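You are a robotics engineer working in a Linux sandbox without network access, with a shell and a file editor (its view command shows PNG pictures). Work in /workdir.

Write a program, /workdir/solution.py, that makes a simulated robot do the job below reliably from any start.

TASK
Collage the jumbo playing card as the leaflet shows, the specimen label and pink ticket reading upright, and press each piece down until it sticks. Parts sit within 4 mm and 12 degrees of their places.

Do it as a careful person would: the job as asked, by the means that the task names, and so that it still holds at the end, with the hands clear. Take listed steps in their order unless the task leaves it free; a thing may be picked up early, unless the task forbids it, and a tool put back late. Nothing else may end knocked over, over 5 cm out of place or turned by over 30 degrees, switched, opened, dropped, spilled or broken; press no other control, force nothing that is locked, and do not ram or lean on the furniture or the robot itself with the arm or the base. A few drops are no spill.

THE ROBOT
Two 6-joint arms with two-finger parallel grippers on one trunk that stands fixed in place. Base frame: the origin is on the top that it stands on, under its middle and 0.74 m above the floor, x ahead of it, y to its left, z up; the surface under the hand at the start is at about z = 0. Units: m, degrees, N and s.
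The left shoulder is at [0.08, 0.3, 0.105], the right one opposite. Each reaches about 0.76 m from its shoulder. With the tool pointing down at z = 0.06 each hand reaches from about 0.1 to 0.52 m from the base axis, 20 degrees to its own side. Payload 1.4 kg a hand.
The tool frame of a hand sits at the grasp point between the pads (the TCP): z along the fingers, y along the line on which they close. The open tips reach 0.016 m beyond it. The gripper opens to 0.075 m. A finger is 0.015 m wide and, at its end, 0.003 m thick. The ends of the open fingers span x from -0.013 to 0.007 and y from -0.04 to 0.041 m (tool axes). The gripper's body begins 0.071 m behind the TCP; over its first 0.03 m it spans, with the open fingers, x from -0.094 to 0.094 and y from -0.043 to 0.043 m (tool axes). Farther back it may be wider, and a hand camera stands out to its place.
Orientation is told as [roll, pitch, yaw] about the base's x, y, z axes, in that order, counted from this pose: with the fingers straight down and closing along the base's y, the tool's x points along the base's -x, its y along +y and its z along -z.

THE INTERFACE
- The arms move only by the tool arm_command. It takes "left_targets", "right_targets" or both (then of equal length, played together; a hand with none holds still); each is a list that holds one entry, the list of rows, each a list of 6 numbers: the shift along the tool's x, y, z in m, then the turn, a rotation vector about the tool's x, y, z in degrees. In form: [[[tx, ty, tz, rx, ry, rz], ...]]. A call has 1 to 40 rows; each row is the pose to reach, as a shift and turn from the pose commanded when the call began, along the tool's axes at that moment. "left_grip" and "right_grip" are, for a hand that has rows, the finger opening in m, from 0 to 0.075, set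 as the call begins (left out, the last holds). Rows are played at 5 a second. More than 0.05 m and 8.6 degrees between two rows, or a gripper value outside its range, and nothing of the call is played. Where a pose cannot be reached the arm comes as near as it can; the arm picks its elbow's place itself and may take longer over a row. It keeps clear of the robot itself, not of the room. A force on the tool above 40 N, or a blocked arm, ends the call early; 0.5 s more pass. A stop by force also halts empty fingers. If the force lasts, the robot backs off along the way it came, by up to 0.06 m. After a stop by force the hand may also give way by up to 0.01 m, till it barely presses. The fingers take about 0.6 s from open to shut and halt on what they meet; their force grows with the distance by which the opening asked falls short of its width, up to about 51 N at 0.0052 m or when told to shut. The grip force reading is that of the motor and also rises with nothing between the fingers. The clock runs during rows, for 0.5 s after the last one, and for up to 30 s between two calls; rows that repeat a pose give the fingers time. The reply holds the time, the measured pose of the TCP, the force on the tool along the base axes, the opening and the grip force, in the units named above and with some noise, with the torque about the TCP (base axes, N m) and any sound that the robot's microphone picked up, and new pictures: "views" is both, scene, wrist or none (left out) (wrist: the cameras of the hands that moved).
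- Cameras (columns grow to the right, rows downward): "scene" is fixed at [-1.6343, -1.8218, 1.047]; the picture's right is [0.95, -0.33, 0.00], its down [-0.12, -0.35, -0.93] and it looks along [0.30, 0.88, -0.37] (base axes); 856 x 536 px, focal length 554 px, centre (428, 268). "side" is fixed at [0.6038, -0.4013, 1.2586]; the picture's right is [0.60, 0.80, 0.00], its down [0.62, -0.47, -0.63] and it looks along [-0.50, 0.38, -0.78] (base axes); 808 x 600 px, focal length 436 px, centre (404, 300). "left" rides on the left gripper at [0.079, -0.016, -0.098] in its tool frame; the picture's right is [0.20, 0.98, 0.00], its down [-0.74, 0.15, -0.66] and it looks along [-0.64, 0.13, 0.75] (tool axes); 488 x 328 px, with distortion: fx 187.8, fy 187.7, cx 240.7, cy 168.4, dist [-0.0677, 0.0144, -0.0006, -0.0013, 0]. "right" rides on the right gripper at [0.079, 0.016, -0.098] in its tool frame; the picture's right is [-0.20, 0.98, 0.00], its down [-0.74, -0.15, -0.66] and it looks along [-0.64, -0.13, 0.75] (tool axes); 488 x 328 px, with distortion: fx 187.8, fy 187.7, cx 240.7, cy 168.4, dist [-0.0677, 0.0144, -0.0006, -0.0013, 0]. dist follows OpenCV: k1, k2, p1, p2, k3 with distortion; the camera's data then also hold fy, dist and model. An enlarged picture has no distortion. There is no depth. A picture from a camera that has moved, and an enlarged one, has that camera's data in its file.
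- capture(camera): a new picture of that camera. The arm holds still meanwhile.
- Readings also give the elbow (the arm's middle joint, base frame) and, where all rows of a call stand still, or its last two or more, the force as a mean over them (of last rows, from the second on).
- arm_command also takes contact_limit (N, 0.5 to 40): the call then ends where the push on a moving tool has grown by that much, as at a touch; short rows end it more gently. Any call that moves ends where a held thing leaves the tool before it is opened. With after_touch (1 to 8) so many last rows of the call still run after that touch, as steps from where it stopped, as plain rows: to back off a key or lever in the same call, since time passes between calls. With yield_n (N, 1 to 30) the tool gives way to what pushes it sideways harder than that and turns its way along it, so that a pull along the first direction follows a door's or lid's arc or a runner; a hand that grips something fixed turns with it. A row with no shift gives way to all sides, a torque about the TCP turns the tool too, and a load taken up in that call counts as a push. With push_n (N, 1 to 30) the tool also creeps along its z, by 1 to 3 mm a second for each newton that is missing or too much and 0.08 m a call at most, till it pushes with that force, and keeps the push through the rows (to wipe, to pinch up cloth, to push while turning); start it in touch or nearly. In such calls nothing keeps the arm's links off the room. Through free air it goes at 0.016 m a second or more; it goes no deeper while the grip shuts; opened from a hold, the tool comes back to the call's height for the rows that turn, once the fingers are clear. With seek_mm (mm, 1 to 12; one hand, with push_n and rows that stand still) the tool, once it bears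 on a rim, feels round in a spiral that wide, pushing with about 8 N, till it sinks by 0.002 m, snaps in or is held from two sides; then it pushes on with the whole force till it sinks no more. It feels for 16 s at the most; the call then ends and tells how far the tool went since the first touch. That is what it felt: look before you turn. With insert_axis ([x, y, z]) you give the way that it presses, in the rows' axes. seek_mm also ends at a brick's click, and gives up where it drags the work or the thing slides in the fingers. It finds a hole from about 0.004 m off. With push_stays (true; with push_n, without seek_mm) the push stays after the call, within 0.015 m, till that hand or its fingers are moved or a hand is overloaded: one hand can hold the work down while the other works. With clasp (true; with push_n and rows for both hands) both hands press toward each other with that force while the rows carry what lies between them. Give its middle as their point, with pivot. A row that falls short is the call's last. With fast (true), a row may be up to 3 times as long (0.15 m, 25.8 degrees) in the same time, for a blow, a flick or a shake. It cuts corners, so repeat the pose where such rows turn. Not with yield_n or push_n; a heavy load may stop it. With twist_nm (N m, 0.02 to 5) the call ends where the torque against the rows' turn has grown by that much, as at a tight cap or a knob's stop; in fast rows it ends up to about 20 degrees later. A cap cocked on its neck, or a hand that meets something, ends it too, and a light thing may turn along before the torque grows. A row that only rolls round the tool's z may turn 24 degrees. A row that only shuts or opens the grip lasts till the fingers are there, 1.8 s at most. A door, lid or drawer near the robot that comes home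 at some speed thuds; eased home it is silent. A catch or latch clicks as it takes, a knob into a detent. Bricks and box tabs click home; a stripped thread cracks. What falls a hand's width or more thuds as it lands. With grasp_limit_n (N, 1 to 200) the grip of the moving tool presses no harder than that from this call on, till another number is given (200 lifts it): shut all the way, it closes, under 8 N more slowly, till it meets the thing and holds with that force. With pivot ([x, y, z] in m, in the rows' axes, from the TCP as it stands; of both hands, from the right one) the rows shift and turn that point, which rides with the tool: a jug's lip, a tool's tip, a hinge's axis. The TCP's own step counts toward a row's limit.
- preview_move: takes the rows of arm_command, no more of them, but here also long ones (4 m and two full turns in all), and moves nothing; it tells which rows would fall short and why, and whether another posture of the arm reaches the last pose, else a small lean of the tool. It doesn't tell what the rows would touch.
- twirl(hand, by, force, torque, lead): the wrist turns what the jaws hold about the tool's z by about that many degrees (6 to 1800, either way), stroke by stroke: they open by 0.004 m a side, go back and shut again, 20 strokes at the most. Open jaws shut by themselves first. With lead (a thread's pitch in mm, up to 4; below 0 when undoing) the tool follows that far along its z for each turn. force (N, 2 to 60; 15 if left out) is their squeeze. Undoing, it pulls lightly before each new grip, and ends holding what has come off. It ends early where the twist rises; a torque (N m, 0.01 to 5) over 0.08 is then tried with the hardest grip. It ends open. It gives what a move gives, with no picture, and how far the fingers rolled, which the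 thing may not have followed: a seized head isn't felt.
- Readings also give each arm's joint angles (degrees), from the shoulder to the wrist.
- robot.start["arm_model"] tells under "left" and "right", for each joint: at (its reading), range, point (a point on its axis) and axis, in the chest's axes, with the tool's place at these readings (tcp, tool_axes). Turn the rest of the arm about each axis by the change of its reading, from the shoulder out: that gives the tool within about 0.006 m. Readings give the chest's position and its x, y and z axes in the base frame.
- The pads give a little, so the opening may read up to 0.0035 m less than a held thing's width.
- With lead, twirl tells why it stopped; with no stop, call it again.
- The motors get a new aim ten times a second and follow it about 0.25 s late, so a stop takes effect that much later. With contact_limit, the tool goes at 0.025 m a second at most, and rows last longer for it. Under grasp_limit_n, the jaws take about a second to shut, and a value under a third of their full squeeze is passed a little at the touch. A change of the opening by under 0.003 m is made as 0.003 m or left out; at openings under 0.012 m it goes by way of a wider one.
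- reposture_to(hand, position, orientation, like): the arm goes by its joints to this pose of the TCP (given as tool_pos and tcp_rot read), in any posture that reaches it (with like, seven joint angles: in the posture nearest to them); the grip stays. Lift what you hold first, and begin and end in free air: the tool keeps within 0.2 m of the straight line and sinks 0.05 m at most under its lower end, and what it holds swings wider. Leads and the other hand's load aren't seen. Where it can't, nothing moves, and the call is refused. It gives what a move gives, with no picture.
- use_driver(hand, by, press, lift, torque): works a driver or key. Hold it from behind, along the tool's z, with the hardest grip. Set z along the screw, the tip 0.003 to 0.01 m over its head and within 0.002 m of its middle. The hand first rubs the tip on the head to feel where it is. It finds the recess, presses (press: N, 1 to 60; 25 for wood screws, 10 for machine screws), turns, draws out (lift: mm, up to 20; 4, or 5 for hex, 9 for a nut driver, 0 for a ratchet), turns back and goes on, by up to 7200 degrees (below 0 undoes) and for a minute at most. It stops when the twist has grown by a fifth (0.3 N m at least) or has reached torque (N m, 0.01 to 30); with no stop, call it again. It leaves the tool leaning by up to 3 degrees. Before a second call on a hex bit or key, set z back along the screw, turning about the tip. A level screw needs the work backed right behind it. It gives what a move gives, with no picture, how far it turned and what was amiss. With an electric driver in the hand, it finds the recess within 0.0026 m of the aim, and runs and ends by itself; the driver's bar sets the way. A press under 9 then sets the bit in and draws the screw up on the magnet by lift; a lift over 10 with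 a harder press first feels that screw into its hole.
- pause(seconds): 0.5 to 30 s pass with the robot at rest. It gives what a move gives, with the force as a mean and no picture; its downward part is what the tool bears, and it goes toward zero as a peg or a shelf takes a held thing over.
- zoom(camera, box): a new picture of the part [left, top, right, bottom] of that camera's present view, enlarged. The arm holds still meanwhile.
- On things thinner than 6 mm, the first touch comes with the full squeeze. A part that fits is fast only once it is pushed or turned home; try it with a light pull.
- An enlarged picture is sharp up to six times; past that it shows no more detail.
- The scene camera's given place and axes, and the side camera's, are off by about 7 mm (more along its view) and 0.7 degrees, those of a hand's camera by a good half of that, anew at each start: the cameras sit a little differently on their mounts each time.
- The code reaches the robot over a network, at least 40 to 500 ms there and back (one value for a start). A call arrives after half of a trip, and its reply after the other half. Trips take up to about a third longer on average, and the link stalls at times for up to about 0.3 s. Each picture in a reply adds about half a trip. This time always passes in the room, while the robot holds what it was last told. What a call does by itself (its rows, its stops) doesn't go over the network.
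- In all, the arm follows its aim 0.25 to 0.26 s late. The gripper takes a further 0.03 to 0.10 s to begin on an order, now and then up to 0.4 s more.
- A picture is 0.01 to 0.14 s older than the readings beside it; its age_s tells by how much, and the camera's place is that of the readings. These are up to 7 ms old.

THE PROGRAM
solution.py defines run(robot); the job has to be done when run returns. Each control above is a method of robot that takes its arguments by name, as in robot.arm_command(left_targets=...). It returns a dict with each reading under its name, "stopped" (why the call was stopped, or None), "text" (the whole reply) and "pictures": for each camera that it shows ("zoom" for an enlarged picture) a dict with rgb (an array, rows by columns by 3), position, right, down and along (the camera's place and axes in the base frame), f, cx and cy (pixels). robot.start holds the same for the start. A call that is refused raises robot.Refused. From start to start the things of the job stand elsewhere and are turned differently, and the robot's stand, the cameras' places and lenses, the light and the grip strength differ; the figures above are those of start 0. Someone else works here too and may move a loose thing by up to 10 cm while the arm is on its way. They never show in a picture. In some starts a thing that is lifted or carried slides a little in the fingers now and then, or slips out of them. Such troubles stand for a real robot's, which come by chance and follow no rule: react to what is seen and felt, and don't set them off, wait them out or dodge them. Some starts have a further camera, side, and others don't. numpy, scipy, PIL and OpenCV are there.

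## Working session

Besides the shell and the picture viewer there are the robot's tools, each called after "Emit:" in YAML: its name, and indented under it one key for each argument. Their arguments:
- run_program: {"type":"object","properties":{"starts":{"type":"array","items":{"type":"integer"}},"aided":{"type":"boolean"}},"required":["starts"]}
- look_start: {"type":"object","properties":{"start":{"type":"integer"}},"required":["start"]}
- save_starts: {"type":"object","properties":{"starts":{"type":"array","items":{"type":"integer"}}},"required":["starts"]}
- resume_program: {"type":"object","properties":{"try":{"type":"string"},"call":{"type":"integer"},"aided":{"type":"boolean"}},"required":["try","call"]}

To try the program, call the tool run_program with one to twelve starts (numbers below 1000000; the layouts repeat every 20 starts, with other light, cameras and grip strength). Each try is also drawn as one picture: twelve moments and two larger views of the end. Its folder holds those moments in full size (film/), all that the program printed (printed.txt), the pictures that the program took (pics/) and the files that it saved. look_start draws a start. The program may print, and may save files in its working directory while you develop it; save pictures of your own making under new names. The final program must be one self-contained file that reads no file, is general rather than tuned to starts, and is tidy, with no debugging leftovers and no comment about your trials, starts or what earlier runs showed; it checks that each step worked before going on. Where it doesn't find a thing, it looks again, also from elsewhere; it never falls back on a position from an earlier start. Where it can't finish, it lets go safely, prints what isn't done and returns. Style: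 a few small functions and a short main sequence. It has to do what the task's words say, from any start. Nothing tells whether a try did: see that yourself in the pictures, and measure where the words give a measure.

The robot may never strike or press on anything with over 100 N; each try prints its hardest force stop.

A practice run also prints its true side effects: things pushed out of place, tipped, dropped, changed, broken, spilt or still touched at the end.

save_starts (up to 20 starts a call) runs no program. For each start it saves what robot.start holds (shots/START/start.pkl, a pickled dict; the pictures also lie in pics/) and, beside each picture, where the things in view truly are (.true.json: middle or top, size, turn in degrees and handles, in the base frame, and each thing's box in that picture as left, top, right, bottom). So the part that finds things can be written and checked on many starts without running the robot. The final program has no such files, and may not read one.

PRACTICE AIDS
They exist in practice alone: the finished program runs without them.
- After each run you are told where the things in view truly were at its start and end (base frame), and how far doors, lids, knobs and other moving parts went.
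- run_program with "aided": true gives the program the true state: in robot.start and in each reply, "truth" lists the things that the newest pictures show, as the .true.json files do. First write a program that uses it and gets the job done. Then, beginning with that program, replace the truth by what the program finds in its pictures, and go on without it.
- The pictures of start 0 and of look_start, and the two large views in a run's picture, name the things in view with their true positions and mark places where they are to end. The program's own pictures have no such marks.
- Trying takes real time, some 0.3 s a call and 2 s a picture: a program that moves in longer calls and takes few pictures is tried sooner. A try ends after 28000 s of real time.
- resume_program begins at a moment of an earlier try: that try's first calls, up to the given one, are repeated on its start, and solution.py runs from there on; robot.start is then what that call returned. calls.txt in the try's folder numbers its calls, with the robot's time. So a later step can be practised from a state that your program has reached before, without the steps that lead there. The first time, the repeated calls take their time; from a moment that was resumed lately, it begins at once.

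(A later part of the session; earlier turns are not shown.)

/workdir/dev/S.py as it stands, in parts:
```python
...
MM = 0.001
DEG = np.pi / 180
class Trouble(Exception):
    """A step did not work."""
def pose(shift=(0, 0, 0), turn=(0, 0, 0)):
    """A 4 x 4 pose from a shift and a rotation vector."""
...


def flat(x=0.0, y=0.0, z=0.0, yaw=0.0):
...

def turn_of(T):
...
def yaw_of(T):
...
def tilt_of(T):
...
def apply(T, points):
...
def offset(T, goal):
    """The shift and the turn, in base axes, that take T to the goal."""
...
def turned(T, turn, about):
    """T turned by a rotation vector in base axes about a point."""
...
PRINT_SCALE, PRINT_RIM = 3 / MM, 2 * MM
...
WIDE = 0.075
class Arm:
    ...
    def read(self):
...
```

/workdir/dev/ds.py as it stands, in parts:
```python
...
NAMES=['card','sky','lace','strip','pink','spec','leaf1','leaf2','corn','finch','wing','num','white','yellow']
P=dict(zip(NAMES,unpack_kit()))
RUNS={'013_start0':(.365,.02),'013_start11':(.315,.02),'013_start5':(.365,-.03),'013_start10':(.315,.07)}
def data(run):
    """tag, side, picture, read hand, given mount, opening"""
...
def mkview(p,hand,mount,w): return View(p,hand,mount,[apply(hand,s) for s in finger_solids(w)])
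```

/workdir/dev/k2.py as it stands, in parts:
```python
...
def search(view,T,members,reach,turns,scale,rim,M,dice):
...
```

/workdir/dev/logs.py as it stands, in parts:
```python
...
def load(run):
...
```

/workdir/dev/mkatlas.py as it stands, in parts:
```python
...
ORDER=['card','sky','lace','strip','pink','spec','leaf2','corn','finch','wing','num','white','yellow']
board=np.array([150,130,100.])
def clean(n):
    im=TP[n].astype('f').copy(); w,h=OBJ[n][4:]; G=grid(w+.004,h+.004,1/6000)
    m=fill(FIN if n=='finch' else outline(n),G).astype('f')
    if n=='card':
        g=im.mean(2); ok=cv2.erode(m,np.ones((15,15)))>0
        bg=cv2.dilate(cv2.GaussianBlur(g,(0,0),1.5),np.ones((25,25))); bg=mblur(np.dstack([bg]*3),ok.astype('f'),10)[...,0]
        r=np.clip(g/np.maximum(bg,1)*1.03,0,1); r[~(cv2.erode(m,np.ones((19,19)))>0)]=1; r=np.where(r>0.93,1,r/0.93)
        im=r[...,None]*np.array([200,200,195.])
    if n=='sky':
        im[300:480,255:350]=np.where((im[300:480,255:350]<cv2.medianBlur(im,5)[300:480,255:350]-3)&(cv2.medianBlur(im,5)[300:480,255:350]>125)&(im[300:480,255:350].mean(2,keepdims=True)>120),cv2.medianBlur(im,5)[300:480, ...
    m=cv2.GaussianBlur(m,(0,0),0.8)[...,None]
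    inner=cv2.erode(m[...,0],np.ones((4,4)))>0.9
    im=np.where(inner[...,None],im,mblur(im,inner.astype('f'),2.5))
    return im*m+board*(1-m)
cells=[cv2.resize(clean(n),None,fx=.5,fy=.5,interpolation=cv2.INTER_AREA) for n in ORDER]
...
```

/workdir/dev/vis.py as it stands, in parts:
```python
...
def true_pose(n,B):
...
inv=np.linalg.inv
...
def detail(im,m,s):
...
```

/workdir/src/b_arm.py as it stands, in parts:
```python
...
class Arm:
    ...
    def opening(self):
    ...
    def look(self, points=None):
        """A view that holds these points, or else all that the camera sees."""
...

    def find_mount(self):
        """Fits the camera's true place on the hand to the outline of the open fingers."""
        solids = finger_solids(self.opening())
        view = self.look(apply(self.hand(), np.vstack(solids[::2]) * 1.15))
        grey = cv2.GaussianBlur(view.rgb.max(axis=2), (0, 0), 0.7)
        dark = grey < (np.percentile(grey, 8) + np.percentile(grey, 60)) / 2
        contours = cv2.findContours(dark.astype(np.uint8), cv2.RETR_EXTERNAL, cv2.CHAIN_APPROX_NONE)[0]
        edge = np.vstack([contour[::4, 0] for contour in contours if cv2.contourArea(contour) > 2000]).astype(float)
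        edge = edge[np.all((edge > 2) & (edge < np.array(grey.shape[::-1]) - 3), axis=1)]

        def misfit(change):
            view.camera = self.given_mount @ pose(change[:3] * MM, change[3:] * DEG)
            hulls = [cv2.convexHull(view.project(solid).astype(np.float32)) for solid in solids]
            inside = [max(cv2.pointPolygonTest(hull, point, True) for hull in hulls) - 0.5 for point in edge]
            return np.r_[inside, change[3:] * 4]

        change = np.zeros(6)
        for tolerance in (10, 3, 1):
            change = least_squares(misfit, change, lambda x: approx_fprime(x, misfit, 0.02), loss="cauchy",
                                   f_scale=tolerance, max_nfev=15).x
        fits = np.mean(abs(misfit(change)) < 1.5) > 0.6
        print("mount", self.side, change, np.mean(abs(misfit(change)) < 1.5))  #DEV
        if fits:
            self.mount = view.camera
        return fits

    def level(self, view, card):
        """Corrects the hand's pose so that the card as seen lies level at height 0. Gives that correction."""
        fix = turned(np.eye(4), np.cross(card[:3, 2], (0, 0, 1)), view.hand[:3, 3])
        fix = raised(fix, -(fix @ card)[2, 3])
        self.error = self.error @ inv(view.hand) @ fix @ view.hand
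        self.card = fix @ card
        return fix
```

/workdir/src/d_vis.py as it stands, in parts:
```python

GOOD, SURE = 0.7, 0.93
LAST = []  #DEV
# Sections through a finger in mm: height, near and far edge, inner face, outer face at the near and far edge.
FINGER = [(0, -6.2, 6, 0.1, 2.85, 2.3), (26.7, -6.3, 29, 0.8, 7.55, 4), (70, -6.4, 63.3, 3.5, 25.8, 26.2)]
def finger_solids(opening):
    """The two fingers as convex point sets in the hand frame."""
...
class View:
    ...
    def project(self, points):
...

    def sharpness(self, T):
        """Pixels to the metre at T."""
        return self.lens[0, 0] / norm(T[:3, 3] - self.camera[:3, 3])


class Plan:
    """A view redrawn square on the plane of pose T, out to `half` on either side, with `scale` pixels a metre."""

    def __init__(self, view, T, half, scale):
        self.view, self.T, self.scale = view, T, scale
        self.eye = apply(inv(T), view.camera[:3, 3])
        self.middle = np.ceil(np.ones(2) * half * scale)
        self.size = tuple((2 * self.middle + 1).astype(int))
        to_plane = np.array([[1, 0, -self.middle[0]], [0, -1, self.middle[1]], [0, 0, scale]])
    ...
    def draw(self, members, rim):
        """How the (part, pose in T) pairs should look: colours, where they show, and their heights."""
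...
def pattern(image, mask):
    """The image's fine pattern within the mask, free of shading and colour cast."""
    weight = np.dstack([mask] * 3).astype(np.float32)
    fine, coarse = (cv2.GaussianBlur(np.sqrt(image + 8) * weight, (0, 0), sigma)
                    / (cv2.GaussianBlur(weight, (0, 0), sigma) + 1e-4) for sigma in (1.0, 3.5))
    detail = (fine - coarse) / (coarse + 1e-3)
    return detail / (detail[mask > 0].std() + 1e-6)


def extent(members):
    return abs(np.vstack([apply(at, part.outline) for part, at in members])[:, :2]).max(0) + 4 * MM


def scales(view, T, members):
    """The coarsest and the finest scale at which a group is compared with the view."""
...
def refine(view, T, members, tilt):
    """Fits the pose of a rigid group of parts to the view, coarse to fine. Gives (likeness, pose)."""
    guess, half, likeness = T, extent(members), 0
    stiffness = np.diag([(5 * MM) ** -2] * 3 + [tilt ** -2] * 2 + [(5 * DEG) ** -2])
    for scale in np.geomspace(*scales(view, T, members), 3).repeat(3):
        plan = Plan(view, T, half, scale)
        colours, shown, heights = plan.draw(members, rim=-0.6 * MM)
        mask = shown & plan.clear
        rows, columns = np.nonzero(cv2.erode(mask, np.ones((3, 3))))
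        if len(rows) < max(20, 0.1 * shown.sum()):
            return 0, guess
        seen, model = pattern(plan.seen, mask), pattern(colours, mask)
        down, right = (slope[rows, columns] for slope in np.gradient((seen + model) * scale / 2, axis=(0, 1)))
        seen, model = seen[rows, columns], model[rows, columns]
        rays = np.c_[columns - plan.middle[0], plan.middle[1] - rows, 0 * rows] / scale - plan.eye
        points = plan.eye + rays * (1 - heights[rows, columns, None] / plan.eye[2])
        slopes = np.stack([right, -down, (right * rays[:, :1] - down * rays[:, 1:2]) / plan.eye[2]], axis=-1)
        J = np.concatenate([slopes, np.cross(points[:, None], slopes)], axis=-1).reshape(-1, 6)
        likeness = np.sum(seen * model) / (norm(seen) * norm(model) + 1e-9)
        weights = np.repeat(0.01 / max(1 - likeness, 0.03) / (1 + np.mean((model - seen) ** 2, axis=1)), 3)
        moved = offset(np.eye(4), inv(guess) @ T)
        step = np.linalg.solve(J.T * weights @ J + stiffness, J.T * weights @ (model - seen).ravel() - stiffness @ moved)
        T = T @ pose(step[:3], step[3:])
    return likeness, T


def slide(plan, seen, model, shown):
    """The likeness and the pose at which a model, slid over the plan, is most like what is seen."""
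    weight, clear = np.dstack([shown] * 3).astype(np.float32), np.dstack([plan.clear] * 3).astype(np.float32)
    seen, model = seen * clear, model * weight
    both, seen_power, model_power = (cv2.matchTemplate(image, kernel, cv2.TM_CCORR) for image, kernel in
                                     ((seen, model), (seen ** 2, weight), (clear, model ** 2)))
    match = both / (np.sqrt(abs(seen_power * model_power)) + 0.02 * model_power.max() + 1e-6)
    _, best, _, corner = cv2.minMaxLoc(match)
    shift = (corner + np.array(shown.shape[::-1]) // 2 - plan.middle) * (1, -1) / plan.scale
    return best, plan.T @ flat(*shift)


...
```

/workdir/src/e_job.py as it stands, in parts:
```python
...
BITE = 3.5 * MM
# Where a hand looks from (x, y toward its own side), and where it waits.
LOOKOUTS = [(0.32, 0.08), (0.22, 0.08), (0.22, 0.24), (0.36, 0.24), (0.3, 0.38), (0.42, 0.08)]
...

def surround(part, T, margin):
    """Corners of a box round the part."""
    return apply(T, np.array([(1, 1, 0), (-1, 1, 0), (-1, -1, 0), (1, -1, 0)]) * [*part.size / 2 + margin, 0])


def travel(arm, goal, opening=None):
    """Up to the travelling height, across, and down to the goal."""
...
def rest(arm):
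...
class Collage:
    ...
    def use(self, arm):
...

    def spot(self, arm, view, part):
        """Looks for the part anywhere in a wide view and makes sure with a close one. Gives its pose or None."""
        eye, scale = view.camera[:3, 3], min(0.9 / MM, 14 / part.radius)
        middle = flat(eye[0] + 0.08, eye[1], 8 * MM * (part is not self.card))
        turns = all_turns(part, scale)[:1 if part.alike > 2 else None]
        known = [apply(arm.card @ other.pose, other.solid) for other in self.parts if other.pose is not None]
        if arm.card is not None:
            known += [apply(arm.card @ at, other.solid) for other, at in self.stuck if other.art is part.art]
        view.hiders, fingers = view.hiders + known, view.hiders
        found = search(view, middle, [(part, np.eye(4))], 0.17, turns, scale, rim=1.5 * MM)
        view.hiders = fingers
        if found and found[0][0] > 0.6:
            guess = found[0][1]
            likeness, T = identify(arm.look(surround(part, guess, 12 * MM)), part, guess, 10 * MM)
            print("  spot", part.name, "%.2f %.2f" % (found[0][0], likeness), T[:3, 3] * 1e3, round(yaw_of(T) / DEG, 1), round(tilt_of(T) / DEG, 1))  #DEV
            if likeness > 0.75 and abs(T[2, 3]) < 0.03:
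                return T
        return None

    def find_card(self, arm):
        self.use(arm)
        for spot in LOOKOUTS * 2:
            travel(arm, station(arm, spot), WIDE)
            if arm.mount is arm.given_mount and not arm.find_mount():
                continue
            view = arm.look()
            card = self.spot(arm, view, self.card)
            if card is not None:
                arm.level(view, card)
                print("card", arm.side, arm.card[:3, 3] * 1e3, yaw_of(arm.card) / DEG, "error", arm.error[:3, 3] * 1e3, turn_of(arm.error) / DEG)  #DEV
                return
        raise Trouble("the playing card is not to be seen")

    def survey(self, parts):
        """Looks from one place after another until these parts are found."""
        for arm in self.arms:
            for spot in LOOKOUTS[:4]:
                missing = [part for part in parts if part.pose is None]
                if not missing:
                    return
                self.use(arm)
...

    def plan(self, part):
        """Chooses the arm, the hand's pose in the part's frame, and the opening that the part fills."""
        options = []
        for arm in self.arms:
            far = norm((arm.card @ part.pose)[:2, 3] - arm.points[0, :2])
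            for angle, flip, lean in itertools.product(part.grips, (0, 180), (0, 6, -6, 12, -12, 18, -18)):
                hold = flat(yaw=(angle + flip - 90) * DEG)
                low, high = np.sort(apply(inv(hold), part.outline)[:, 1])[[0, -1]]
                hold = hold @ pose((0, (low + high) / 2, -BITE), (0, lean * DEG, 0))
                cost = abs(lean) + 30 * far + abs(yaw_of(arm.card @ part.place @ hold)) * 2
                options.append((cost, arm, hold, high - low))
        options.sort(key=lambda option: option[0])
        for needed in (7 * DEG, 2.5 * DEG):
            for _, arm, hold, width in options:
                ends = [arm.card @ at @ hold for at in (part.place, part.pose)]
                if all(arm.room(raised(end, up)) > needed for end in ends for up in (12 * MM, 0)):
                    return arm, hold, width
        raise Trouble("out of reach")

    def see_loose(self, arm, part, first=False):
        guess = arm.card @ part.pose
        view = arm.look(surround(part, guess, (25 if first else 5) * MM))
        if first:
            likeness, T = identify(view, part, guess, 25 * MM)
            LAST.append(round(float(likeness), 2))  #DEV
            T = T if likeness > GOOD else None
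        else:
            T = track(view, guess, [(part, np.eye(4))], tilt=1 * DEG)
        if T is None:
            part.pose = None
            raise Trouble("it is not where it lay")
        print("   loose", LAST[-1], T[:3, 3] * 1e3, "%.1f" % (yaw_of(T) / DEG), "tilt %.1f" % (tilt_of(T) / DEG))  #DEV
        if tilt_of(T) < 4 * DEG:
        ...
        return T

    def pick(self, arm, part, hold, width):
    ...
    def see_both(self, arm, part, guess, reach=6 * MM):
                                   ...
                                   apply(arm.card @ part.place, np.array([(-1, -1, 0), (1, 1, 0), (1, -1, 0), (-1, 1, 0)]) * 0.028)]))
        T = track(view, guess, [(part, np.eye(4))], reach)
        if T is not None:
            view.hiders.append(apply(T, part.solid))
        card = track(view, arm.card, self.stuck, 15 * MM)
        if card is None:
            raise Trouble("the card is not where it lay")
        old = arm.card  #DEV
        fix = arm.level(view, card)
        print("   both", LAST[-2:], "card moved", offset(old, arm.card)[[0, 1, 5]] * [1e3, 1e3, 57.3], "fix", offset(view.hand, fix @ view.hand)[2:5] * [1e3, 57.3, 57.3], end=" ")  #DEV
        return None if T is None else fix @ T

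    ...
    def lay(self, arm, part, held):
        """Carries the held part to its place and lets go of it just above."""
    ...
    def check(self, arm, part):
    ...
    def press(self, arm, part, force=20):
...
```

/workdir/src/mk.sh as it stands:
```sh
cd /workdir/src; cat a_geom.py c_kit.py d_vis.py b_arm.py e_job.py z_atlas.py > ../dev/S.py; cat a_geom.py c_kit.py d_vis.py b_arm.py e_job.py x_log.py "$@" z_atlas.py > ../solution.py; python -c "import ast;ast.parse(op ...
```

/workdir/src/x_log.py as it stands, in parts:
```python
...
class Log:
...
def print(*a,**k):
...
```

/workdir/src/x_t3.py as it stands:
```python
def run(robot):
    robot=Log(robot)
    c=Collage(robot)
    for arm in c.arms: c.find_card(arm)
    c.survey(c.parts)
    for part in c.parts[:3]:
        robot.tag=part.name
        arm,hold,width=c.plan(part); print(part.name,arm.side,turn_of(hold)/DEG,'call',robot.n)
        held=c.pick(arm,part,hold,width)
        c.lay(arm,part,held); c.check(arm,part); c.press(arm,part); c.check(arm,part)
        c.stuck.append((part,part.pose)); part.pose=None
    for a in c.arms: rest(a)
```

```bash
cd /workdir/src; python - <<'E'
s=open('d_vis.py').read()
a=s.index("def slide(")
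s=s[:a]+'''def search(view, T, members, reach, turns, scale, rim, feature=tints):
    """Slides and turns a group over its plane. Gives the best (likeness, pose) for each turn, best first."""
    wide = Plan(view, T, norm(extent(members)) + reach + 2 / scale, scale)
    seen, found = feature(wide.seen, wide.clear), []
    for turn in turns:
        group = [(part, flat(yaw=turn) @ at) for part, at in members]
        near = Plan(view, T, extent(group), scale)
        colours, shown, _ = near.draw(group, rim)
        model, weight = feature(colours, shown), shown.astype(np.float32)
        model = (model - model[shown > 0].mean(0)) * weight[..., None]
        left, top = (wide.middle - near.middle - np.ceil(reach * scale)).astype(int)
        window = seen[top:len(seen) - top, left:seen.shape[1] - left]
        *sums, squares = (cv2.matchTemplate(layer, weight, cv2.TM_CCORR)
                          for layer in (*cv2.split(window), np.sum(window ** 2, axis=2)))
        power = squares - np.sum(np.square(sums), axis=0) / weight.sum() + np.sum(model ** 2)
        _, best, _, corner = cv2.minMaxLoc(2 * cv2.matchTemplate(window, model, cv2.TM_CCORR) / power)
        found.append((best, T @ flat(*(corner - np.ceil(reach * scale)) * (1, -1) / scale, 0, turn)))
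    return sorted(found, key=lambda item: -item[0])


def all_turns(part, scale):
    """Turns that lie two or three pixels apart at the part's rim."""
    return np.linspace(0, 2 * np.pi, 4 * int(part.radius * scale * 0.6 + 1), endpoint=False)


def best_fit(view, found, members, tilt):
    """Refines the best few of what a search found. Gives (likeness, pose)."""
    starts = []
    for _, T in found:
        if all(norm(offset(T, other) / np.repeat([1.5 * MM, 10 * DEG], 3)) > 1 for other in starts):
            starts.append(T)
    return max((refine(view, T, members, tilt) for T in starts[:4]), key=lambda item: item[0])


def identify(view, part, guess, reach):
    """Finds a part that lies on the board near the guess, however it is turned. Gives (likeness, pose)."""
    members = [(part, np.eye(4))]
    for pixels, rim, within in ((12, PRINT_RIM, reach), (24, INSIDE, 2.5 * MM)):
        scale = min(max(pixels / part.radius, pixels / 24 / MM), view.sharpness(guess))
        found = search(view, guess, members, within, all_turns(part, scale), scale, rim)
        guess = found[0][1]
    return best_fit(view, found, members, 3 * DEG)


def track(view, guess, members, reach=6 * MM, tilt=1.5 * DEG):
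    """Finds a group close to where it is expected, whatever lies round it. Gives (likeness, pose)."""
    scale, turns = scales(view, guess, members)[0], np.array([0, -4, 4]) * DEG
    found = [search(view, guess, members, reach, turns, scale, rim, feature)[0]
             for rim, feature in ((INSIDE, tints), (INSIDE, pattern), (PRINT_RIM, tints))]
    return best_fit(view, found + [(0, guess)], members, tilt)
'''
s=s.replace("def extent(members):",'''def tints(image, mask):
    """Brightness and, weighing more, hue. What lies outside the mask takes the commonest colour."""
    layers = np.log(image + 10) @ np.float32([(0.33, 5, 1.5), (0.33, -5, 1.5), (0.33, 0, -3)])
    return (layers - np.median(layers[mask > 0], axis=0)) * mask[..., None] if mask.any() else layers * 0


def extent(members):''')
s=s.replace("rim=-0.6 * MM","INSIDE").replace("GOOD, SURE = 0.7, 0.93\n","GOOD = 0.7\nINSIDE = -0.6 * MM\n")
s=s.replace("    return detail / (detail[mask > 0].std() + 1e-6)","    return detail * weight / np.sqrt(np.sum(detail ** 2 * weight) / (weight.sum() + 1) + 1e-9)")
open('d_vis.py','w').write(s)
E
sh mk.sh x_t3.py; cd ../dev; cat > k3.py <<'E'
from ds import *
ST=pickle.load(open('st.pkl','rb')); k=-1; res={}
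for run,B in RUNS.items():
    for t,c,p,hand,gm,w in data(run):
        if t=='near': k+=1
        if t not in P or ST[k]['n']<3: continue
        v=mkview(p,hand,gm,w+0.003); T0=ST[k]['C']@vis.true_pose(t,B)
        pl=Plan(v,T0,P[t].size/2+0.01,1500); col,sh,_=pl.draw([(P[t],np.eye(4))],-0.001); _,big,_=pl.draw([(P[t],np.eye(4))],0.002)
        if (sh&pl.clear).sum()<0.6*sh.sum(): continue
        ring=(cv2.dilate(big,np.ones((13,13)))>big)&(pl.clear>0); m=(sh&pl.clear)>0
        L=lambda x:np.log(x+10)
        b=np.median(L(pl.seen[ring]),0)
        res.setdefault(t,[]).append(np.r_[L(pl.seen[m]).mean(0)-b-(L(col[m]).mean(0)-L(np.array([150,130,100.]))),b])
for t,r in res.items(): r=np.array(r); print(t,len(r),np.median(r[:,:3],0),(r[:,:3]-r[:,:3].mean(1,keepdims=True)).std(0),np.exp(np.median(r[:,3:],0))-10)
pickle.dump({t:np.median(np.array(r)[:,:3],0) for t,r in res.items()},open('gain.pkl','wb'))
E
python k3.py
```

```text
lace 9 [0.21 0.18 0.13] [0.04 0.   0.04] [138.31 115.05  89.64]
pink 16 [0.24 0.26 0.21] [0.03 0.02 0.02] [139.3  119.52  89.16]
num 12 [0.04 0.03 0.01] [0.02 0.   0.02] [173.45 148.39 116.05]
strip 10 [0.23 0.19 0.16] [0.04 0.02 0.06] [111.61  94.91  74.11]
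spec 17 [0.11 0.1  0.11] [0.01 0.01 0.02] [148.91 129.79 102.92]
sky 7 [0.21 0.17 0.14] [0.01 0.   0.02] [131.74 109.35  83.76]
card 11 [0.19 0.16 0.16] [0.04 0.02 0.03] [123.97  95.48  75.62]
wing 33 [0.09 0.08 0.1 ] [0.01 0.   0.01] [152.38 133.19 103.79]
leaf1 20 [-0.01 -0.02 -0.05] [0.   0.01 0.01] [158.41 141.23 112.91]
leaf2 16 [ 0.   -0.02 -0.03] [0.   0.01 0.01] [158.36 141.04 109.32]
white 30 [-0.04 -0.04 -0.03] [0.03 0.01 0.03] [141.12 122.67  95.32]
finch 20 [ 0.02  0.01 -0.01] [0.01 0.   0.01] [136.73 120.4   96.75]
yellow 12 [ 0. -0. -0.] [0.04 0.01 0.04] [155.46 138.73 113.03]
corn 18 [0.23 0.18 0.15] [0.03 0.01 0.04] [136.29 120.37  97.18]
```

```bash
cd /workdir/dev; python - <<'E'
s=open('mkatlas.py').read()
s=s.replace("    return im*m+board*(1-m)","    im=(im+10)*np.exp(GAIN[n]-0.12)-10\n    return im*m+board*(1-m)").replace("board=np.array([150,130,100.])","board=(np.array([150,130,100.])+10)*np.exp(-0.12)-10; GAIN=pickle.load(open('gain.pkl','rb'))")
open('mkatlas.py','w').write(s)
E
python mkatlas.py tp8.pkl 55; cd ../src; sh mk.sh x_t3.py; cd ../dev; cat > k1.py <<'E'
from ds import *
ST=pickle.load(open('st.pkl','rb')); k=-1; rs=np.random.RandomState(0); res={}; nb=0
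mode=sys.argv[1]; sel=sys.argv[2].split(',') if len(sys.argv)>2 else NAMES
for run,B in RUNS.items():
    for t,c,p,hand,gm,w in data(run):
        if t=='near': k+=1
        if t not in sel or ST[k]['n']<3: continue
        v=mkview(p,hand,gm,w+0.003); T0=ST[k]['C']@vis.true_pose(t,B)
        if Plan(v,T0,P[t].size/2,1000).clear.mean()<(0.4 if t=='card' else 0.85): continue
        t0=time.time()
        if mode=='t':
            g=T0@pose(rs.uniform(-1,1,3)*[.005,.005,.003],rs.uniform(-1,1,3)*[1,1,4]*DEG); s,T=track(v,g,[(P[t],np.eye(4))],0.008)
        else:
            g=T0@pose(rs.uniform(-1,1,3)*[.007,.007,.006],rs.uniform(-1,1,3)*[1,1,0]*DEG)@flat(yaw=rs.uniform(-3,3)); s,T=identify(v,P[t],g,0.02)
        e=offset(T0,T); res.setdefault(t,[]).append([s,*e[:3]*1e3,*e[3:]/DEG,time.time()-t0])
        if norm(e[:3])>0.003 or s<0.8 or abs(e[5])>0.05:
            nb+=1
            if nb<22: print(run[4:],k,t,round(s,2),(e[:3]*1e3).round(1),round(e[5]/DEG),'d %.0f'%(norm(v.camera[:3,3]-T0[:3,3])*1e3))
print('bad',nb)
for t,r in res.items():
    r=np.array(r); print('%-7s'%t,len(r),'like %.2f %.2f'%(r[:,0].min(),np.median(r[:,0])),'90',np.percentile(abs(r),90,0)[1:].round(1))
E
python k1.py t & python k1.py i > /tmp/i.txt; wait; cat /tmp/i.txt
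```

```text
(384, 1593, 3) 12538 145 lines
start0 8 wing 0.96 [ 4.   0.2 -3.9] 1 d 204
start0 9 white 0.74 [ 0.4 -0.8 -1.7] 0 d 149
start0 10 white 0.78 [ 0.3  0.1 -1.1] 0 d 136
start0 12 white 0.79 [ 0.6  0.1 -1. ] 0 d 160
start0 16 wing 0.4 [-1.2 -1.6 -0.7] -1 d 189
start11 19 strip 0.5 [ 1.3  0.4 -1.1] 0 d 197
start11 21 lace 0.21 [-2.6 -1.1 -3.5] -4 d 157
start5 42 wing 0.71 [-1.7  0.1  1.4] -1 d 208
start10 57 wing 0.45 [-1.8 -0.1  0.8] 1 d 204
start10 60 card 0.97 [ 1.8  2.4 -2.1] 0 d 208
start10 61 white 0.79 [ 0.1  0.1 -0.4] 0 d 134
start10 64 leaf2 0.79 [ 0.4 -0.9  0.7] 1 d 216
bad 12
lace    5 like 0.21 0.98 90 [1.6 0.7 2.1 0.4 0.5 2.4 0.1]
pink    16 like 0.98 0.99 90 [0.1 0.1 0.2 0.4 0.3 0.2 0.1]
num     10 like 0.96 0.97 90 [0.1 0.1 0.2 0.5 0.4 0.2 0.1]
strip   9 like 0.50 0.98 90 [0.4 0.1 0.4 0.3 0.1 0.1 0.1]
spec    17 like 0.98 0.99 90 [0.3 0.7 0.7 0.4 0.4 0.1 0.1]
card    13 like 0.82 0.97 90 [0.6 0.8 0.7 0.3 0.2 0.2 0.5]
wing    30 like 0.40 0.96 90 [1.8 0.7 1.6 1.1 0.8 0.7 0.1]
leaf1   20 like 0.93 0.95 90 [1.  1.1 1.8 0.7 1.1 0.6 0.1]
leaf2   15 like 0.79 0.96 90 [0.7 1.  1.3 0.8 0.9 0.3 0.1]
white   30 like 0.74 0.91 90 [0.4 0.4 1.  0.4 0.4 0.2 0.1]
finch   17 like 0.93 0.98 90 [0.4 0.3 0.4 0.2 0.2 0.2 0.1]
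yellow  12 like 0.88 0.89 90 [0.1 0.2 0.2 0.8 0.5 0.5 0.1]
corn    16 like 0.95 0.97 90 [0.2 0.2 0.4 0.2 0.2 0.1 0.1]
sky     4 like 0.97 0.98 90 [0.1 0.1 0.2 0.  0.1 0.  0.1]
start0 7 wing 0.96 [ 3.2  0.3 -3.6] 1 d 188
start0 8 wing 0.96 [ 3.1  0.2 -3. ] 1 d 204
start0 9 white 0.74 [ 0.6 -1.  -2.2] 0 d 149
start0 10 white 0.78 [ 0.2  0.1 -0.8] 0 d 136
start0 12 leaf1 0.88 [-0.1  2.8 -2.2] 0 d 131
start0 12 white 0.79 [ 0.9  0.1 -1.5] 0 d 160
start0 16 finch 0.11 [19.  -4.5  2.5] -114 d 226
start11 19 strip 0.19 [10.9  3.9 -8.1] -165 d 197
start11 30 leaf1 0.95 [-1.6  1.5 -2.5] -1 d 161
start5 42 wing 0.71 [-5.6 -0.6  4.9] 0 d 208
start5 48 leaf2 0.96 [-2.1  2.5 -4.4] -1 d 182
start5 49 leaf1 0.93 [-1.8 -1.7 -3.5] 1 d 192
start10 58 leaf1 0.89 [ 0.5 -3.2 -2.4] 0 d 139
start10 59 wing 0.96 [ 2.8  0.5 -2.5] 0 d 196
start10 61 white 0.79 [ 0.2  0.1 -0.6] 0 d 134
start10 64 leaf1 0.91 [-2.3  5.2 -3.7] -1 d 175
start10 64 leaf2 0.81 [-2.3  4.5 -3.6] 0 d 216
bad 17
lace    5 like 0.87 0.98 90 [0.  0.  0.  0.  0.3 0.  0.9]
pink    16 like 0.98 0.99 90 [0.1 0.1 0.2 0.6 0.4 0.2 0.5]
num     10 like 0.96 0.98 90 [0.1 0.1 0.2 0.5 0.5 0.3 0.5]
strip   9 like 0.19 0.98 90 [ 2.4  0.8  1.8  1.3  0.2 33.   0.9]
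spec    17 like 0.98 0.99 90 [0.3 0.9 0.9 0.7 0.8 0.1 0.5]
card    13 like 0.81 0.97 90 [0.5 0.8 0.6 0.3 0.2 0.1 2.9]
wing    30 like 0.71 0.96 90 [2.8 0.6 2.5 0.9 1.1 0.6 0.5]
leaf1   20 like 0.88 0.95 90 [1.6 2.9 2.6 1.7 2.1 1.  0.5]
leaf2   15 like 0.81 0.96 90 [1.6 2.1 2.8 0.8 2.4 0.4 0.5]
white   30 like 0.74 0.91 90 [0.5 0.3 0.8 0.4 0.3 0.2 0.5]
finch   17 like 0.11 0.98 90 [0.5 0.5 0.6 0.3 0.4 0.4 0.5]
yellow  12 like 0.88 0.89 90 [0.4 1.  1.5 1.2 1.3 0.6 0.6]
corn    16 like 0.95 0.97 90 [0.3 0.2 0.4 0.2 0.2 0.1 0.6]
sky     4 like 0.97 0.98 90 [0.1 0.1 0.1 0.  0.1 0.  1.3]
```

```bash
cd /workdir/dev; cat > k4.py <<'E'
from ds import *
F=[]
for run,B in RUNS.items():
    for t,c,p,hand,gm,w in data(run):
        if t=='fing': F.append((run,c,p,hand,gm,w))
pickle.dump(F,open('fing.pkl','wb')); print(len(F))
ims=[]
for run,c,p,hand,gm,w in F[::3][:9]:
    v=mkview(p,hand,gm,w); im=p['rgb'].copy()
    for s in v.hiders: cv2.polylines(im,[cv2.convexHull(v.project(s).round().astype(np.int32))],True,(255,0,0))
    ims.append(cv2.resize(im,(488,327)))
cv2.imwrite('/tmp/a.png',np.vstack([np.hstack(ims[i:i+3]) for i in range(0,9,3)])[...,::-1])
E
python k4.py
```

```text
32
```

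View /tmp/a.png

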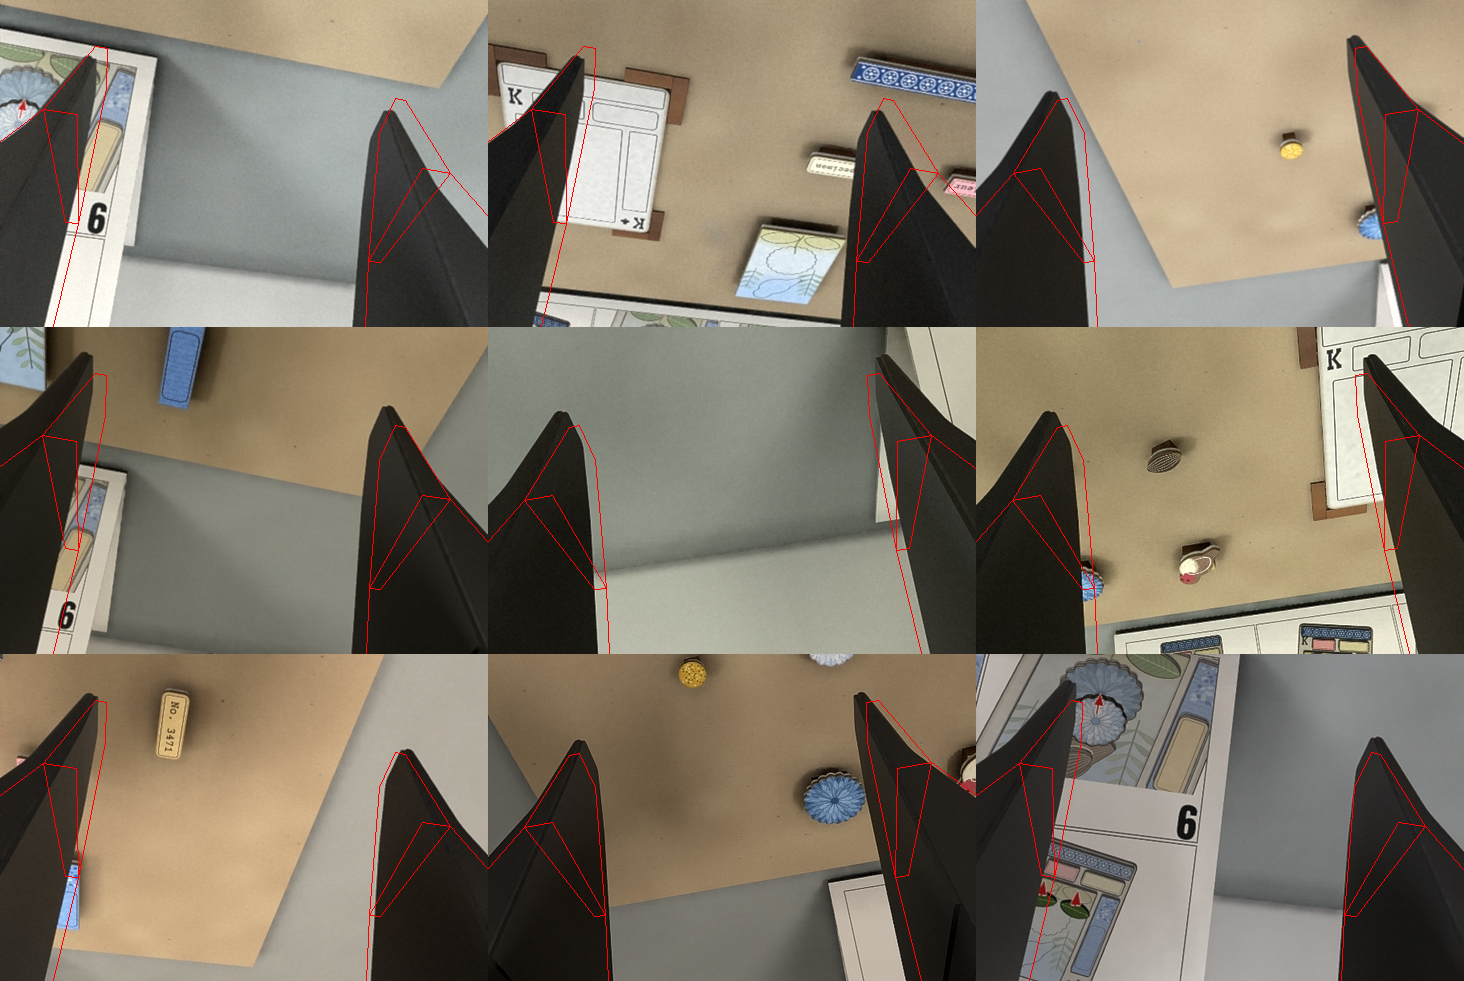

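```bash
cd /workdir/src; python - <<'E'
s=open('b_arm.py').read()
a=s.index("    def find_mount("); b=s.index("    def level(")
s=s[:a]+'''    def find_mount(self):
        """Fits the camera's true place on the hand to the outline of the open fingers."""
        solids = finger_solids(self.opening())
        view = self.look(apply(self.hand(), np.vstack(solids[::2]) * 1.15))
        mount, share = fit_outline(view, solids, self.given_mount)
        print("mount", self.side, offset(self.given_mount, mount)[:3] * 1e3, round(share, 2))  #DEV
        if share > 0.7:
            self.mount = mount
        return share > 0.7

'''+s[b:]
open('b_arm.py','w').write(s)
s=open('d_vis.py').read()
a=s.index("class Plan:")
s=s[:a]+'''def outline_of(view, solids):
    """Points on the solids' joint outline in the view, and its outward normals in the picture."""
    hulls = [solid[cv2.convexHull(view.project(solid).astype(np.float32), returnPoints=False)[:, 0]] for solid in solids]
    rings, points, normals = [view.project(hull).astype(np.float32) for hull in hulls], [], []
    for hull, ring in zip(hulls, rings):
        for start, end, (dx, dy) in zip(np.roll(hull, 1, axis=0), hull, ring - np.roll(ring, 1, axis=0)):
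            normal = np.array([dy, -dx]) / np.hypot(dx, dy)
            for point in np.linspace(start, end, int(np.hypot(dx, dy) / 4) + 3)[1:-1]:
                beside = view.project(point) + 2 * normal
                if view.holds(beside, 15) and all(cv2.pointPolygonTest(other, beside, False) < 0 for other in rings):
                    points.append(point)
                    normals.append(normal)
    return np.array(points), np.array(normals)


def fit_outline(view, solids, camera):
    """Moves the camera till the dark solids' outline lies on edges. Gives its pose and the share that does."""
    light, change = np.log(view.rgb.max(axis=2) + 20), np.zeros(6)
    view.camera = camera
    for reach in (45, 30, 15, 6, 3):
        points, normals = outline_of(view, solids)
        steps = np.arange(-reach, reach, 0.25)
        probes = (view.project(points)[:, None] + steps[:, None] * normals[:, None]).astype(np.float32)
        profiles = cv2.remap(cv2.GaussianBlur(light, (0, 0), 1 + reach / 30), probes, None, cv2.INTER_CUBIC,
                             borderMode=cv2.BORDER_REPLICATE)
        edges = probes[np.arange(len(points)), np.argmax(profiles[:, 8:] - profiles[:, :-8], axis=1) + 4]

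        def misfit(x):
            view.camera = camera @ pose(x[:3] * MM, x[3:] * DEG)
            gaps = np.sum((view.project(points) - edges) * normals, axis=1)
            return np.r_[np.arctan(gaps / (reach / 4)) * 0.5, x[:3] / 4, x[3:] / 0.4]

        change = least_squares(misfit, change).x
    return camera @ pose(change[:3] * MM, change[3:] * DEG), np.mean(abs(misfit(change)[:-6]) < 0.5)


'''+s[a:]
s=s.replace('''    def sharpness(self, T):''','''    def holds(self, pixel, margin):
        return np.all(pixel > margin) and np.all(pixel < np.array(self.rgb.shape[1::-1]) - margin)

    def sharpness(self, T):''')
open('d_vis.py','w').write(s)
E
sh mk.sh x_t3.py; cd ../dev; cat > k5.py <<'E'
from ds import *
F=pickle.load(open('fing.pkl','rb'))
for run,c,p,hand,gm,w in F:
    v=mkview(p,hand,gm,w); t0=time.time(); m,sh=fit_outline(v,finger_solids(w),gm)
    tips=np.array([[0,.0375,0],[0,-.0375,0]]); d=(apply(gm@inv(m),tips)-tips)*1e3
    print(run[4:],c,'%.1f'%(w*1e3),d.ravel().round(1),(offset(gm,m)[3:]/DEG).round(2),'%.2f'%sh)
E
python k5.py
```

```text
start0 left 74.9 [ 2.9 -2.4  1.6  2.4 -2.4  1.3] [-0.27 -0.3   0.36] 0.98
start0 left 74.9 [ 2.9 -2.3  1.6  2.4 -2.3  1.3] [-0.26 -0.26  0.36] 0.97
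start0 left 74.9 [ 2.9 -2.4  1.7  2.4 -2.4  1.3] [-0.28 -0.27  0.36] 0.99
start0 left 74.9 [ 2.9 -2.4  1.7  2.4 -2.4  1.4] [-0.22 -0.29  0.37] 0.98
start0 right 74.9 [-3.4 -2.  -0.1 -3.2 -2.   0. ] [ 0.07 -0.32 -0.21] 0.99
start0 right 74.9 [-3.4 -2.  -0.1 -3.2 -2.   0. ] [ 0.08 -0.3  -0.2 ] 0.99
start0 right 74.9 [-3.4 -1.9 -0.  -3.2 -1.9  0.1] [ 0.09 -0.31 -0.18] 0.98
start0 right 74.9 [-3.4 -1.9  0.1 -3.2 -1.9  0.2] [ 0.06 -0.32 -0.19] 0.98
start11 left 75.1 [-3.4 -4.1 -3.5 -3.2 -4.1 -3.4] [ 0.04 -0.37 -0.11] 0.94
start11 left 75.1 [-3.3 -4.1 -3.5 -3.2 -4.1 -3.5] [ 0.02 -0.31 -0.1 ] 0.97
start11 left 75.1 [-3.3 -4.1 -3.5 -3.2 -4.1 -3.5] [ 0.02 -0.36 -0.1 ] 0.98
start11 left 75.1 [-3.4 -4.1 -3.4 -3.2 -4.1 -3.3] [ 0.01 -0.36 -0.11] 0.96
start11 right 75.1 [-8.   0.8  4.9 -8.2  0.8  4.6] [-0.19 -0.23  0.21] 0.96
start11 right 75.1 [-8.   0.9  4.9 -8.2  0.9  4.6] [-0.2  -0.23  0.22] 0.97
start11 right 75.1 [-7.9  0.9  4.9 -8.2  0.9  4.6] [-0.19 -0.21  0.21] 0.97
start11 right 75.1 [-7.9  0.9  4.9 -8.3  0.9  4.7] [-0.2  -0.25  0.24] 0.98
start5 left 75.0 [-4.6 -1.1  4.6 -4.7 -1.1  4.6] [-0.03  0.01  0.03] 0.99
start5 left 75.0 [-4.6 -1.2  4.7 -4.6 -1.2  4.6] [-0.08  0.04 -0.01] 0.98
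start5 left 75.0 [-4.6 -1.2  4.7 -4.6 -1.2  4.6] [-0.05  0.03  0.01] 0.99
start5 left 75.0 [-4.6 -1.2  4.7 -4.6 -1.2  4.7] [-0.05  0.06  0.02] 0.99
start5 right 75.0 [  2.8  -1.6  -9.8   2.3  -1.6 -10.4] [-0.39 -0.37  0.37] 0.95
start5 right 75.0 [  2.7  -1.6  -9.8   2.2  -1.6 -10.3] [-0.39 -0.43  0.38] 0.96
start5 right 75.0 [  2.8  -1.6  -9.8   2.2  -1.6 -10.3] [-0.35 -0.42  0.42] 0.97
start5 right 75.0 [  2.8  -1.6  -9.8   2.2  -1.6 -10.3] [-0.38 -0.41  0.4 ] 0.97
start10 left 75.0 [-4.8 -1.7 -0.3 -5.1 -1.7 -0.5] [-0.11 -0.58  0.25] 0.98
start10 left 75.0 [-4.8 -1.7 -0.2 -5.1 -1.7 -0.4] [-0.11 -0.59  0.25] 0.97
start10 left 75.0 [-4.8 -1.8 -0.2 -5.1 -1.8 -0.3] [-0.13 -0.58  0.23] 0.95
start10 left 75.0 [-4.8 -1.7 -0.2 -5.1 -1.7 -0.4] [-0.13 -0.55  0.24] 0.97
start10 right 75.0 [-4.2  2.   4.4 -4.6  2.   4.2] [-0.17  0.08  0.33] 0.99
start10 right 75.0 [-4.2  2.   4.4 -4.6  2.   4.2] [-0.2   0.09  0.35] 0.99
start10 right 75.0 [-4.2  2.   4.5 -4.6  2.   4.2] [-0.23  0.08  0.31] 0.99
start10 right 75.0 [-4.2  2.   4.5 -4.6  2.   4.3] [-0.2   0.07  0.32] 0.99
```

```bash
cd /workdir/src; python - <<'E'
s=open('e_job.py').read()
a=s.index("# Where a hand looks"); b=s.index("def surround")
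s=s[:a]+'''# Where a hand looks from (x ahead, y toward its own side): for the card, and from the card for the other parts.
CARD_LOOKOUTS = [(0.34, 0.05), (0.27, 0.05), (0.4, 0.05), (0.34, 0.18), (0.25, 0.18)]
PART_LOOKOUTS = [[(-0.05, 0.19), (0.06, 0.19)], [(0.06, 0.07), (-0.05, 0.07), (-0.12, 0.13)],
                 [(-0.12, 0.27), (-0.03, 0.31), (0.07, 0.29)]]
WAITING = (0.3, 0.44)


def station(arm, spot, origin=(0, 0)):
    return flat(origin[0] + spot[0], origin[1] + spot[1] * (1 if arm.side == "left" else -1), 0.09)


'''+s[b:]
a=s.index("    def spot("); b=s.index("    def plan(")
s=s[:a]+'''    def spot(self, arm, view, part):
        """Looks for the part anywhere in a wide view and makes sure with a close one. Gives its pose or None."""
        eye, scale = view.camera[:3, 3], min(0.8 / MM, 12 / part.radius)
        middle = flat(eye[0] + 0.07, eye[1], 8 * MM * (part is not self.card))
        turns = all_turns(part, scale)[:1 if part.alike > 2 else None]
        score, guess = search(view, middle, [(part, np.eye(4))], 0.17, turns, scale, PRINT_RIM)[0]
        if score < 0.42:
            return None
        likeness, T = identify(arm.look(surround(part, guess, 12 * MM)), part, guess, 10 * MM)
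        print("  spot", part.name, "%.2f %.2f" % (score, likeness), T[:3, 3] * 1e3, round(yaw_of(T) / DEG, 1), round(tilt_of(T) / DEG, 1))  #DEV
        return T if likeness > GOOD and abs(T[2, 3]) < 0.035 else None

    def find_card(self, arm):
        self.use(arm)
        for spot in CARD_LOOKOUTS * 2:
            travel(arm, station(arm, spot), WIDE)
            if arm.mount is arm.given_mount and not arm.find_mount():
                continue
            view = arm.look()
            card = self.spot(arm, view, self.card)
            if card is not None:
                arm.level(view, card)
                print("card", arm.side, arm.card[:3, 3] * 1e3, yaw_of(arm.card) / DEG, "error", arm.error[:3, 3] * 1e3, turn_of(arm.error) / DEG)  #DEV
                return
        raise Trouble("the playing card is not to be seen")

    def scan(self, arm, goal):
        """Looks from there for all parts whose places are not known."""
        self.use(arm)
        travel(arm, goal, WIDE)
        view = arm.look()
        known = [part for part in self.parts if part.pose is not None]
        view.hiders += [apply(arm.card @ part.pose, part.solid * 1.3) for part in known]
        for part in self.parts:
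            T = self.spot(arm, view, part) if part.pose is None else None
            if T is not None:
                part.pose = inv(arm.card) @ T
                view.hiders.append(apply(T, part.solid * 1.3))

    def find(self, part):
        """Looks from one place after another until the part is found."""
        for spots in PART_LOOKOUTS:
            for arm, spot in itertools.product(self.arms, spots):
                if part.pose is None:
                    self.scan(arm, station(arm, spot, arm.card[:2, 3]))
        if part.pose is None:
            raise Trouble("it is not to be seen")

'''+s[b:]
s=s.replace('''            LAST.append(round(float(likeness), 2))  #DEV
            T = T if likeness > GOOD else None
        else:
            T = track(view, guess, [(part, np.eye(4))], tilt=1 * DEG)
        if T is None:
''','''        else:
            likeness, T = track(view, guess, [(part, np.eye(4))], tilt=1 * DEG)
        if likeness < GOOD:
''').replace('print("   loose", LAST[-1],','print("   loose %.2f" % likeness,')
s=s.replace('''        T = track(view, guess, [(part, np.eye(4))], reach)
        if T is not None:
            view.hiders.append(apply(T, part.solid))
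        card = track(view, arm.card, self.stuck, 15 * MM)
        if card is None:
''','''        likeness, T = track(view, guess, [(part, np.eye(4))], reach)
        if likeness > GOOD:
            view.hiders.append(apply(T, part.solid))
        card_likeness, card = track(view, arm.card, self.stuck, 10 * MM)
        if card_likeness < GOOD:
''').replace('print("   both", LAST[-2:],','print("   both %.2f %.2f" % (likeness, card_likeness),').replace("return None if T is None else fix @ T","return fix @ T if likeness > GOOD else None")
open('e_job.py','w').write(s)
s=open('d_vis.py').read().replace("LAST = []  #DEV\n",""); open('d_vis.py','w').write(s)
E
cat > x_t3.py <<'E'
def run(robot):
    robot=Log(robot)
    c=Collage(robot)
    for arm in c.arms: c.find_card(arm)
    for part in c.parts[:3]:
        robot.tag=part.name
        c.find(part)
        arm,hold,width=c.plan(part); print(part.name,arm.side,turn_of(hold)/DEG,'call',robot.n)
        held=c.pick(arm,part,hold,width)
        c.lay(arm,part,held); c.check(arm,part); c.press(arm,part); c.check(arm,part)
        c.stuck.append((part,part.pose))
    for a in c.arms: rest(a)
E
sh mk.sh x_t3.py
```

```text
(no output)
```

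Emit:
run_program:
  starts: [0]
  aided: true

```text
start 0: the program ran to its end; ended at 239 s after 155 calls; force stops 0; side effects: none; picture: runs/014_start0/film.png
truly, at the start (base frame, m): sky panel middle [0.435, 0.16, 0.02], turned -90.0 degrees; blue script strip middle [0.435, 0.25, 0.02], turned -90.0 degrees; lace border middle [0.265, 0.185, 0.02], turned -90.0 degrees; specimen label middle [0.33, 0.16, 0.02], turned -90.0 degrees; pink ticket middle [0.33, 0.24, 0.02], turned -90.0 degrees; finch cutout middle [0.45, -0.104, 0.02], turned -90.0 degrees; large cornflower middle [0.45, -0.185, 0.02], turned -90.0 degrees; leaf cutout middle [0.265, -0.175, 0.02], turned -90.0 degrees; bird number label middle [0.29, 0.3, 0.02], turned 0.0 degrees; wing cutout middle [0.36, -0.105, 0.02], turned -70.0 degrees; small white flower middle [0.36, -0.175, 0.02], turned -90.0 degrees; yellow flower center middle [0.36, -0.24, 0.02], turned -90.0 degrees; king of clubs card middle [0.365, 0.02, 0.011], turned -90.0 degrees; collage project board middle [0.365, 0.02, 0.009], turned -90.0 degrees; collage leaflet middle [0.629, 0.03, 0.133], turned -90.0 degrees
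truly, at the end (base frame, m): sky panel middle [0.379, 0.012, 0.014], turned -90.0 degrees; blue script strip middle [0.37, 0.052, 0.014], turned -90.0 degrees; lace border middle [0.311, 0.02, 0.014], turned -90.0 degrees; specimen label middle [0.33, 0.16, 0.02], turned -90.0 degrees; pink ticket middle [0.33, 0.24, 0.02], turned -90.0 degrees; finch cutout middle [0.45, -0.104, 0.02], turned -90.0 degrees; large cornflower middle [0.45, -0.185, 0.02], turned -90.0 degrees; leaf cutout middle [0.265, -0.175, 0.02], turned -90.0 degrees; bird number label middle [0.29, 0.3, 0.02], turned 0.0 degrees; small white flower middle [0.36, -0.175, 0.02], turned -90.0 degrees; yellow flower center middle [0.36, -0.24, 0.02], turned -90.0 degrees; king of clubs card middle [0.365, 0.02, 0.011], turned -90.0 degrees; collage project board middle [0.365, 0.02, 0.009], turned -90.0 degrees
```

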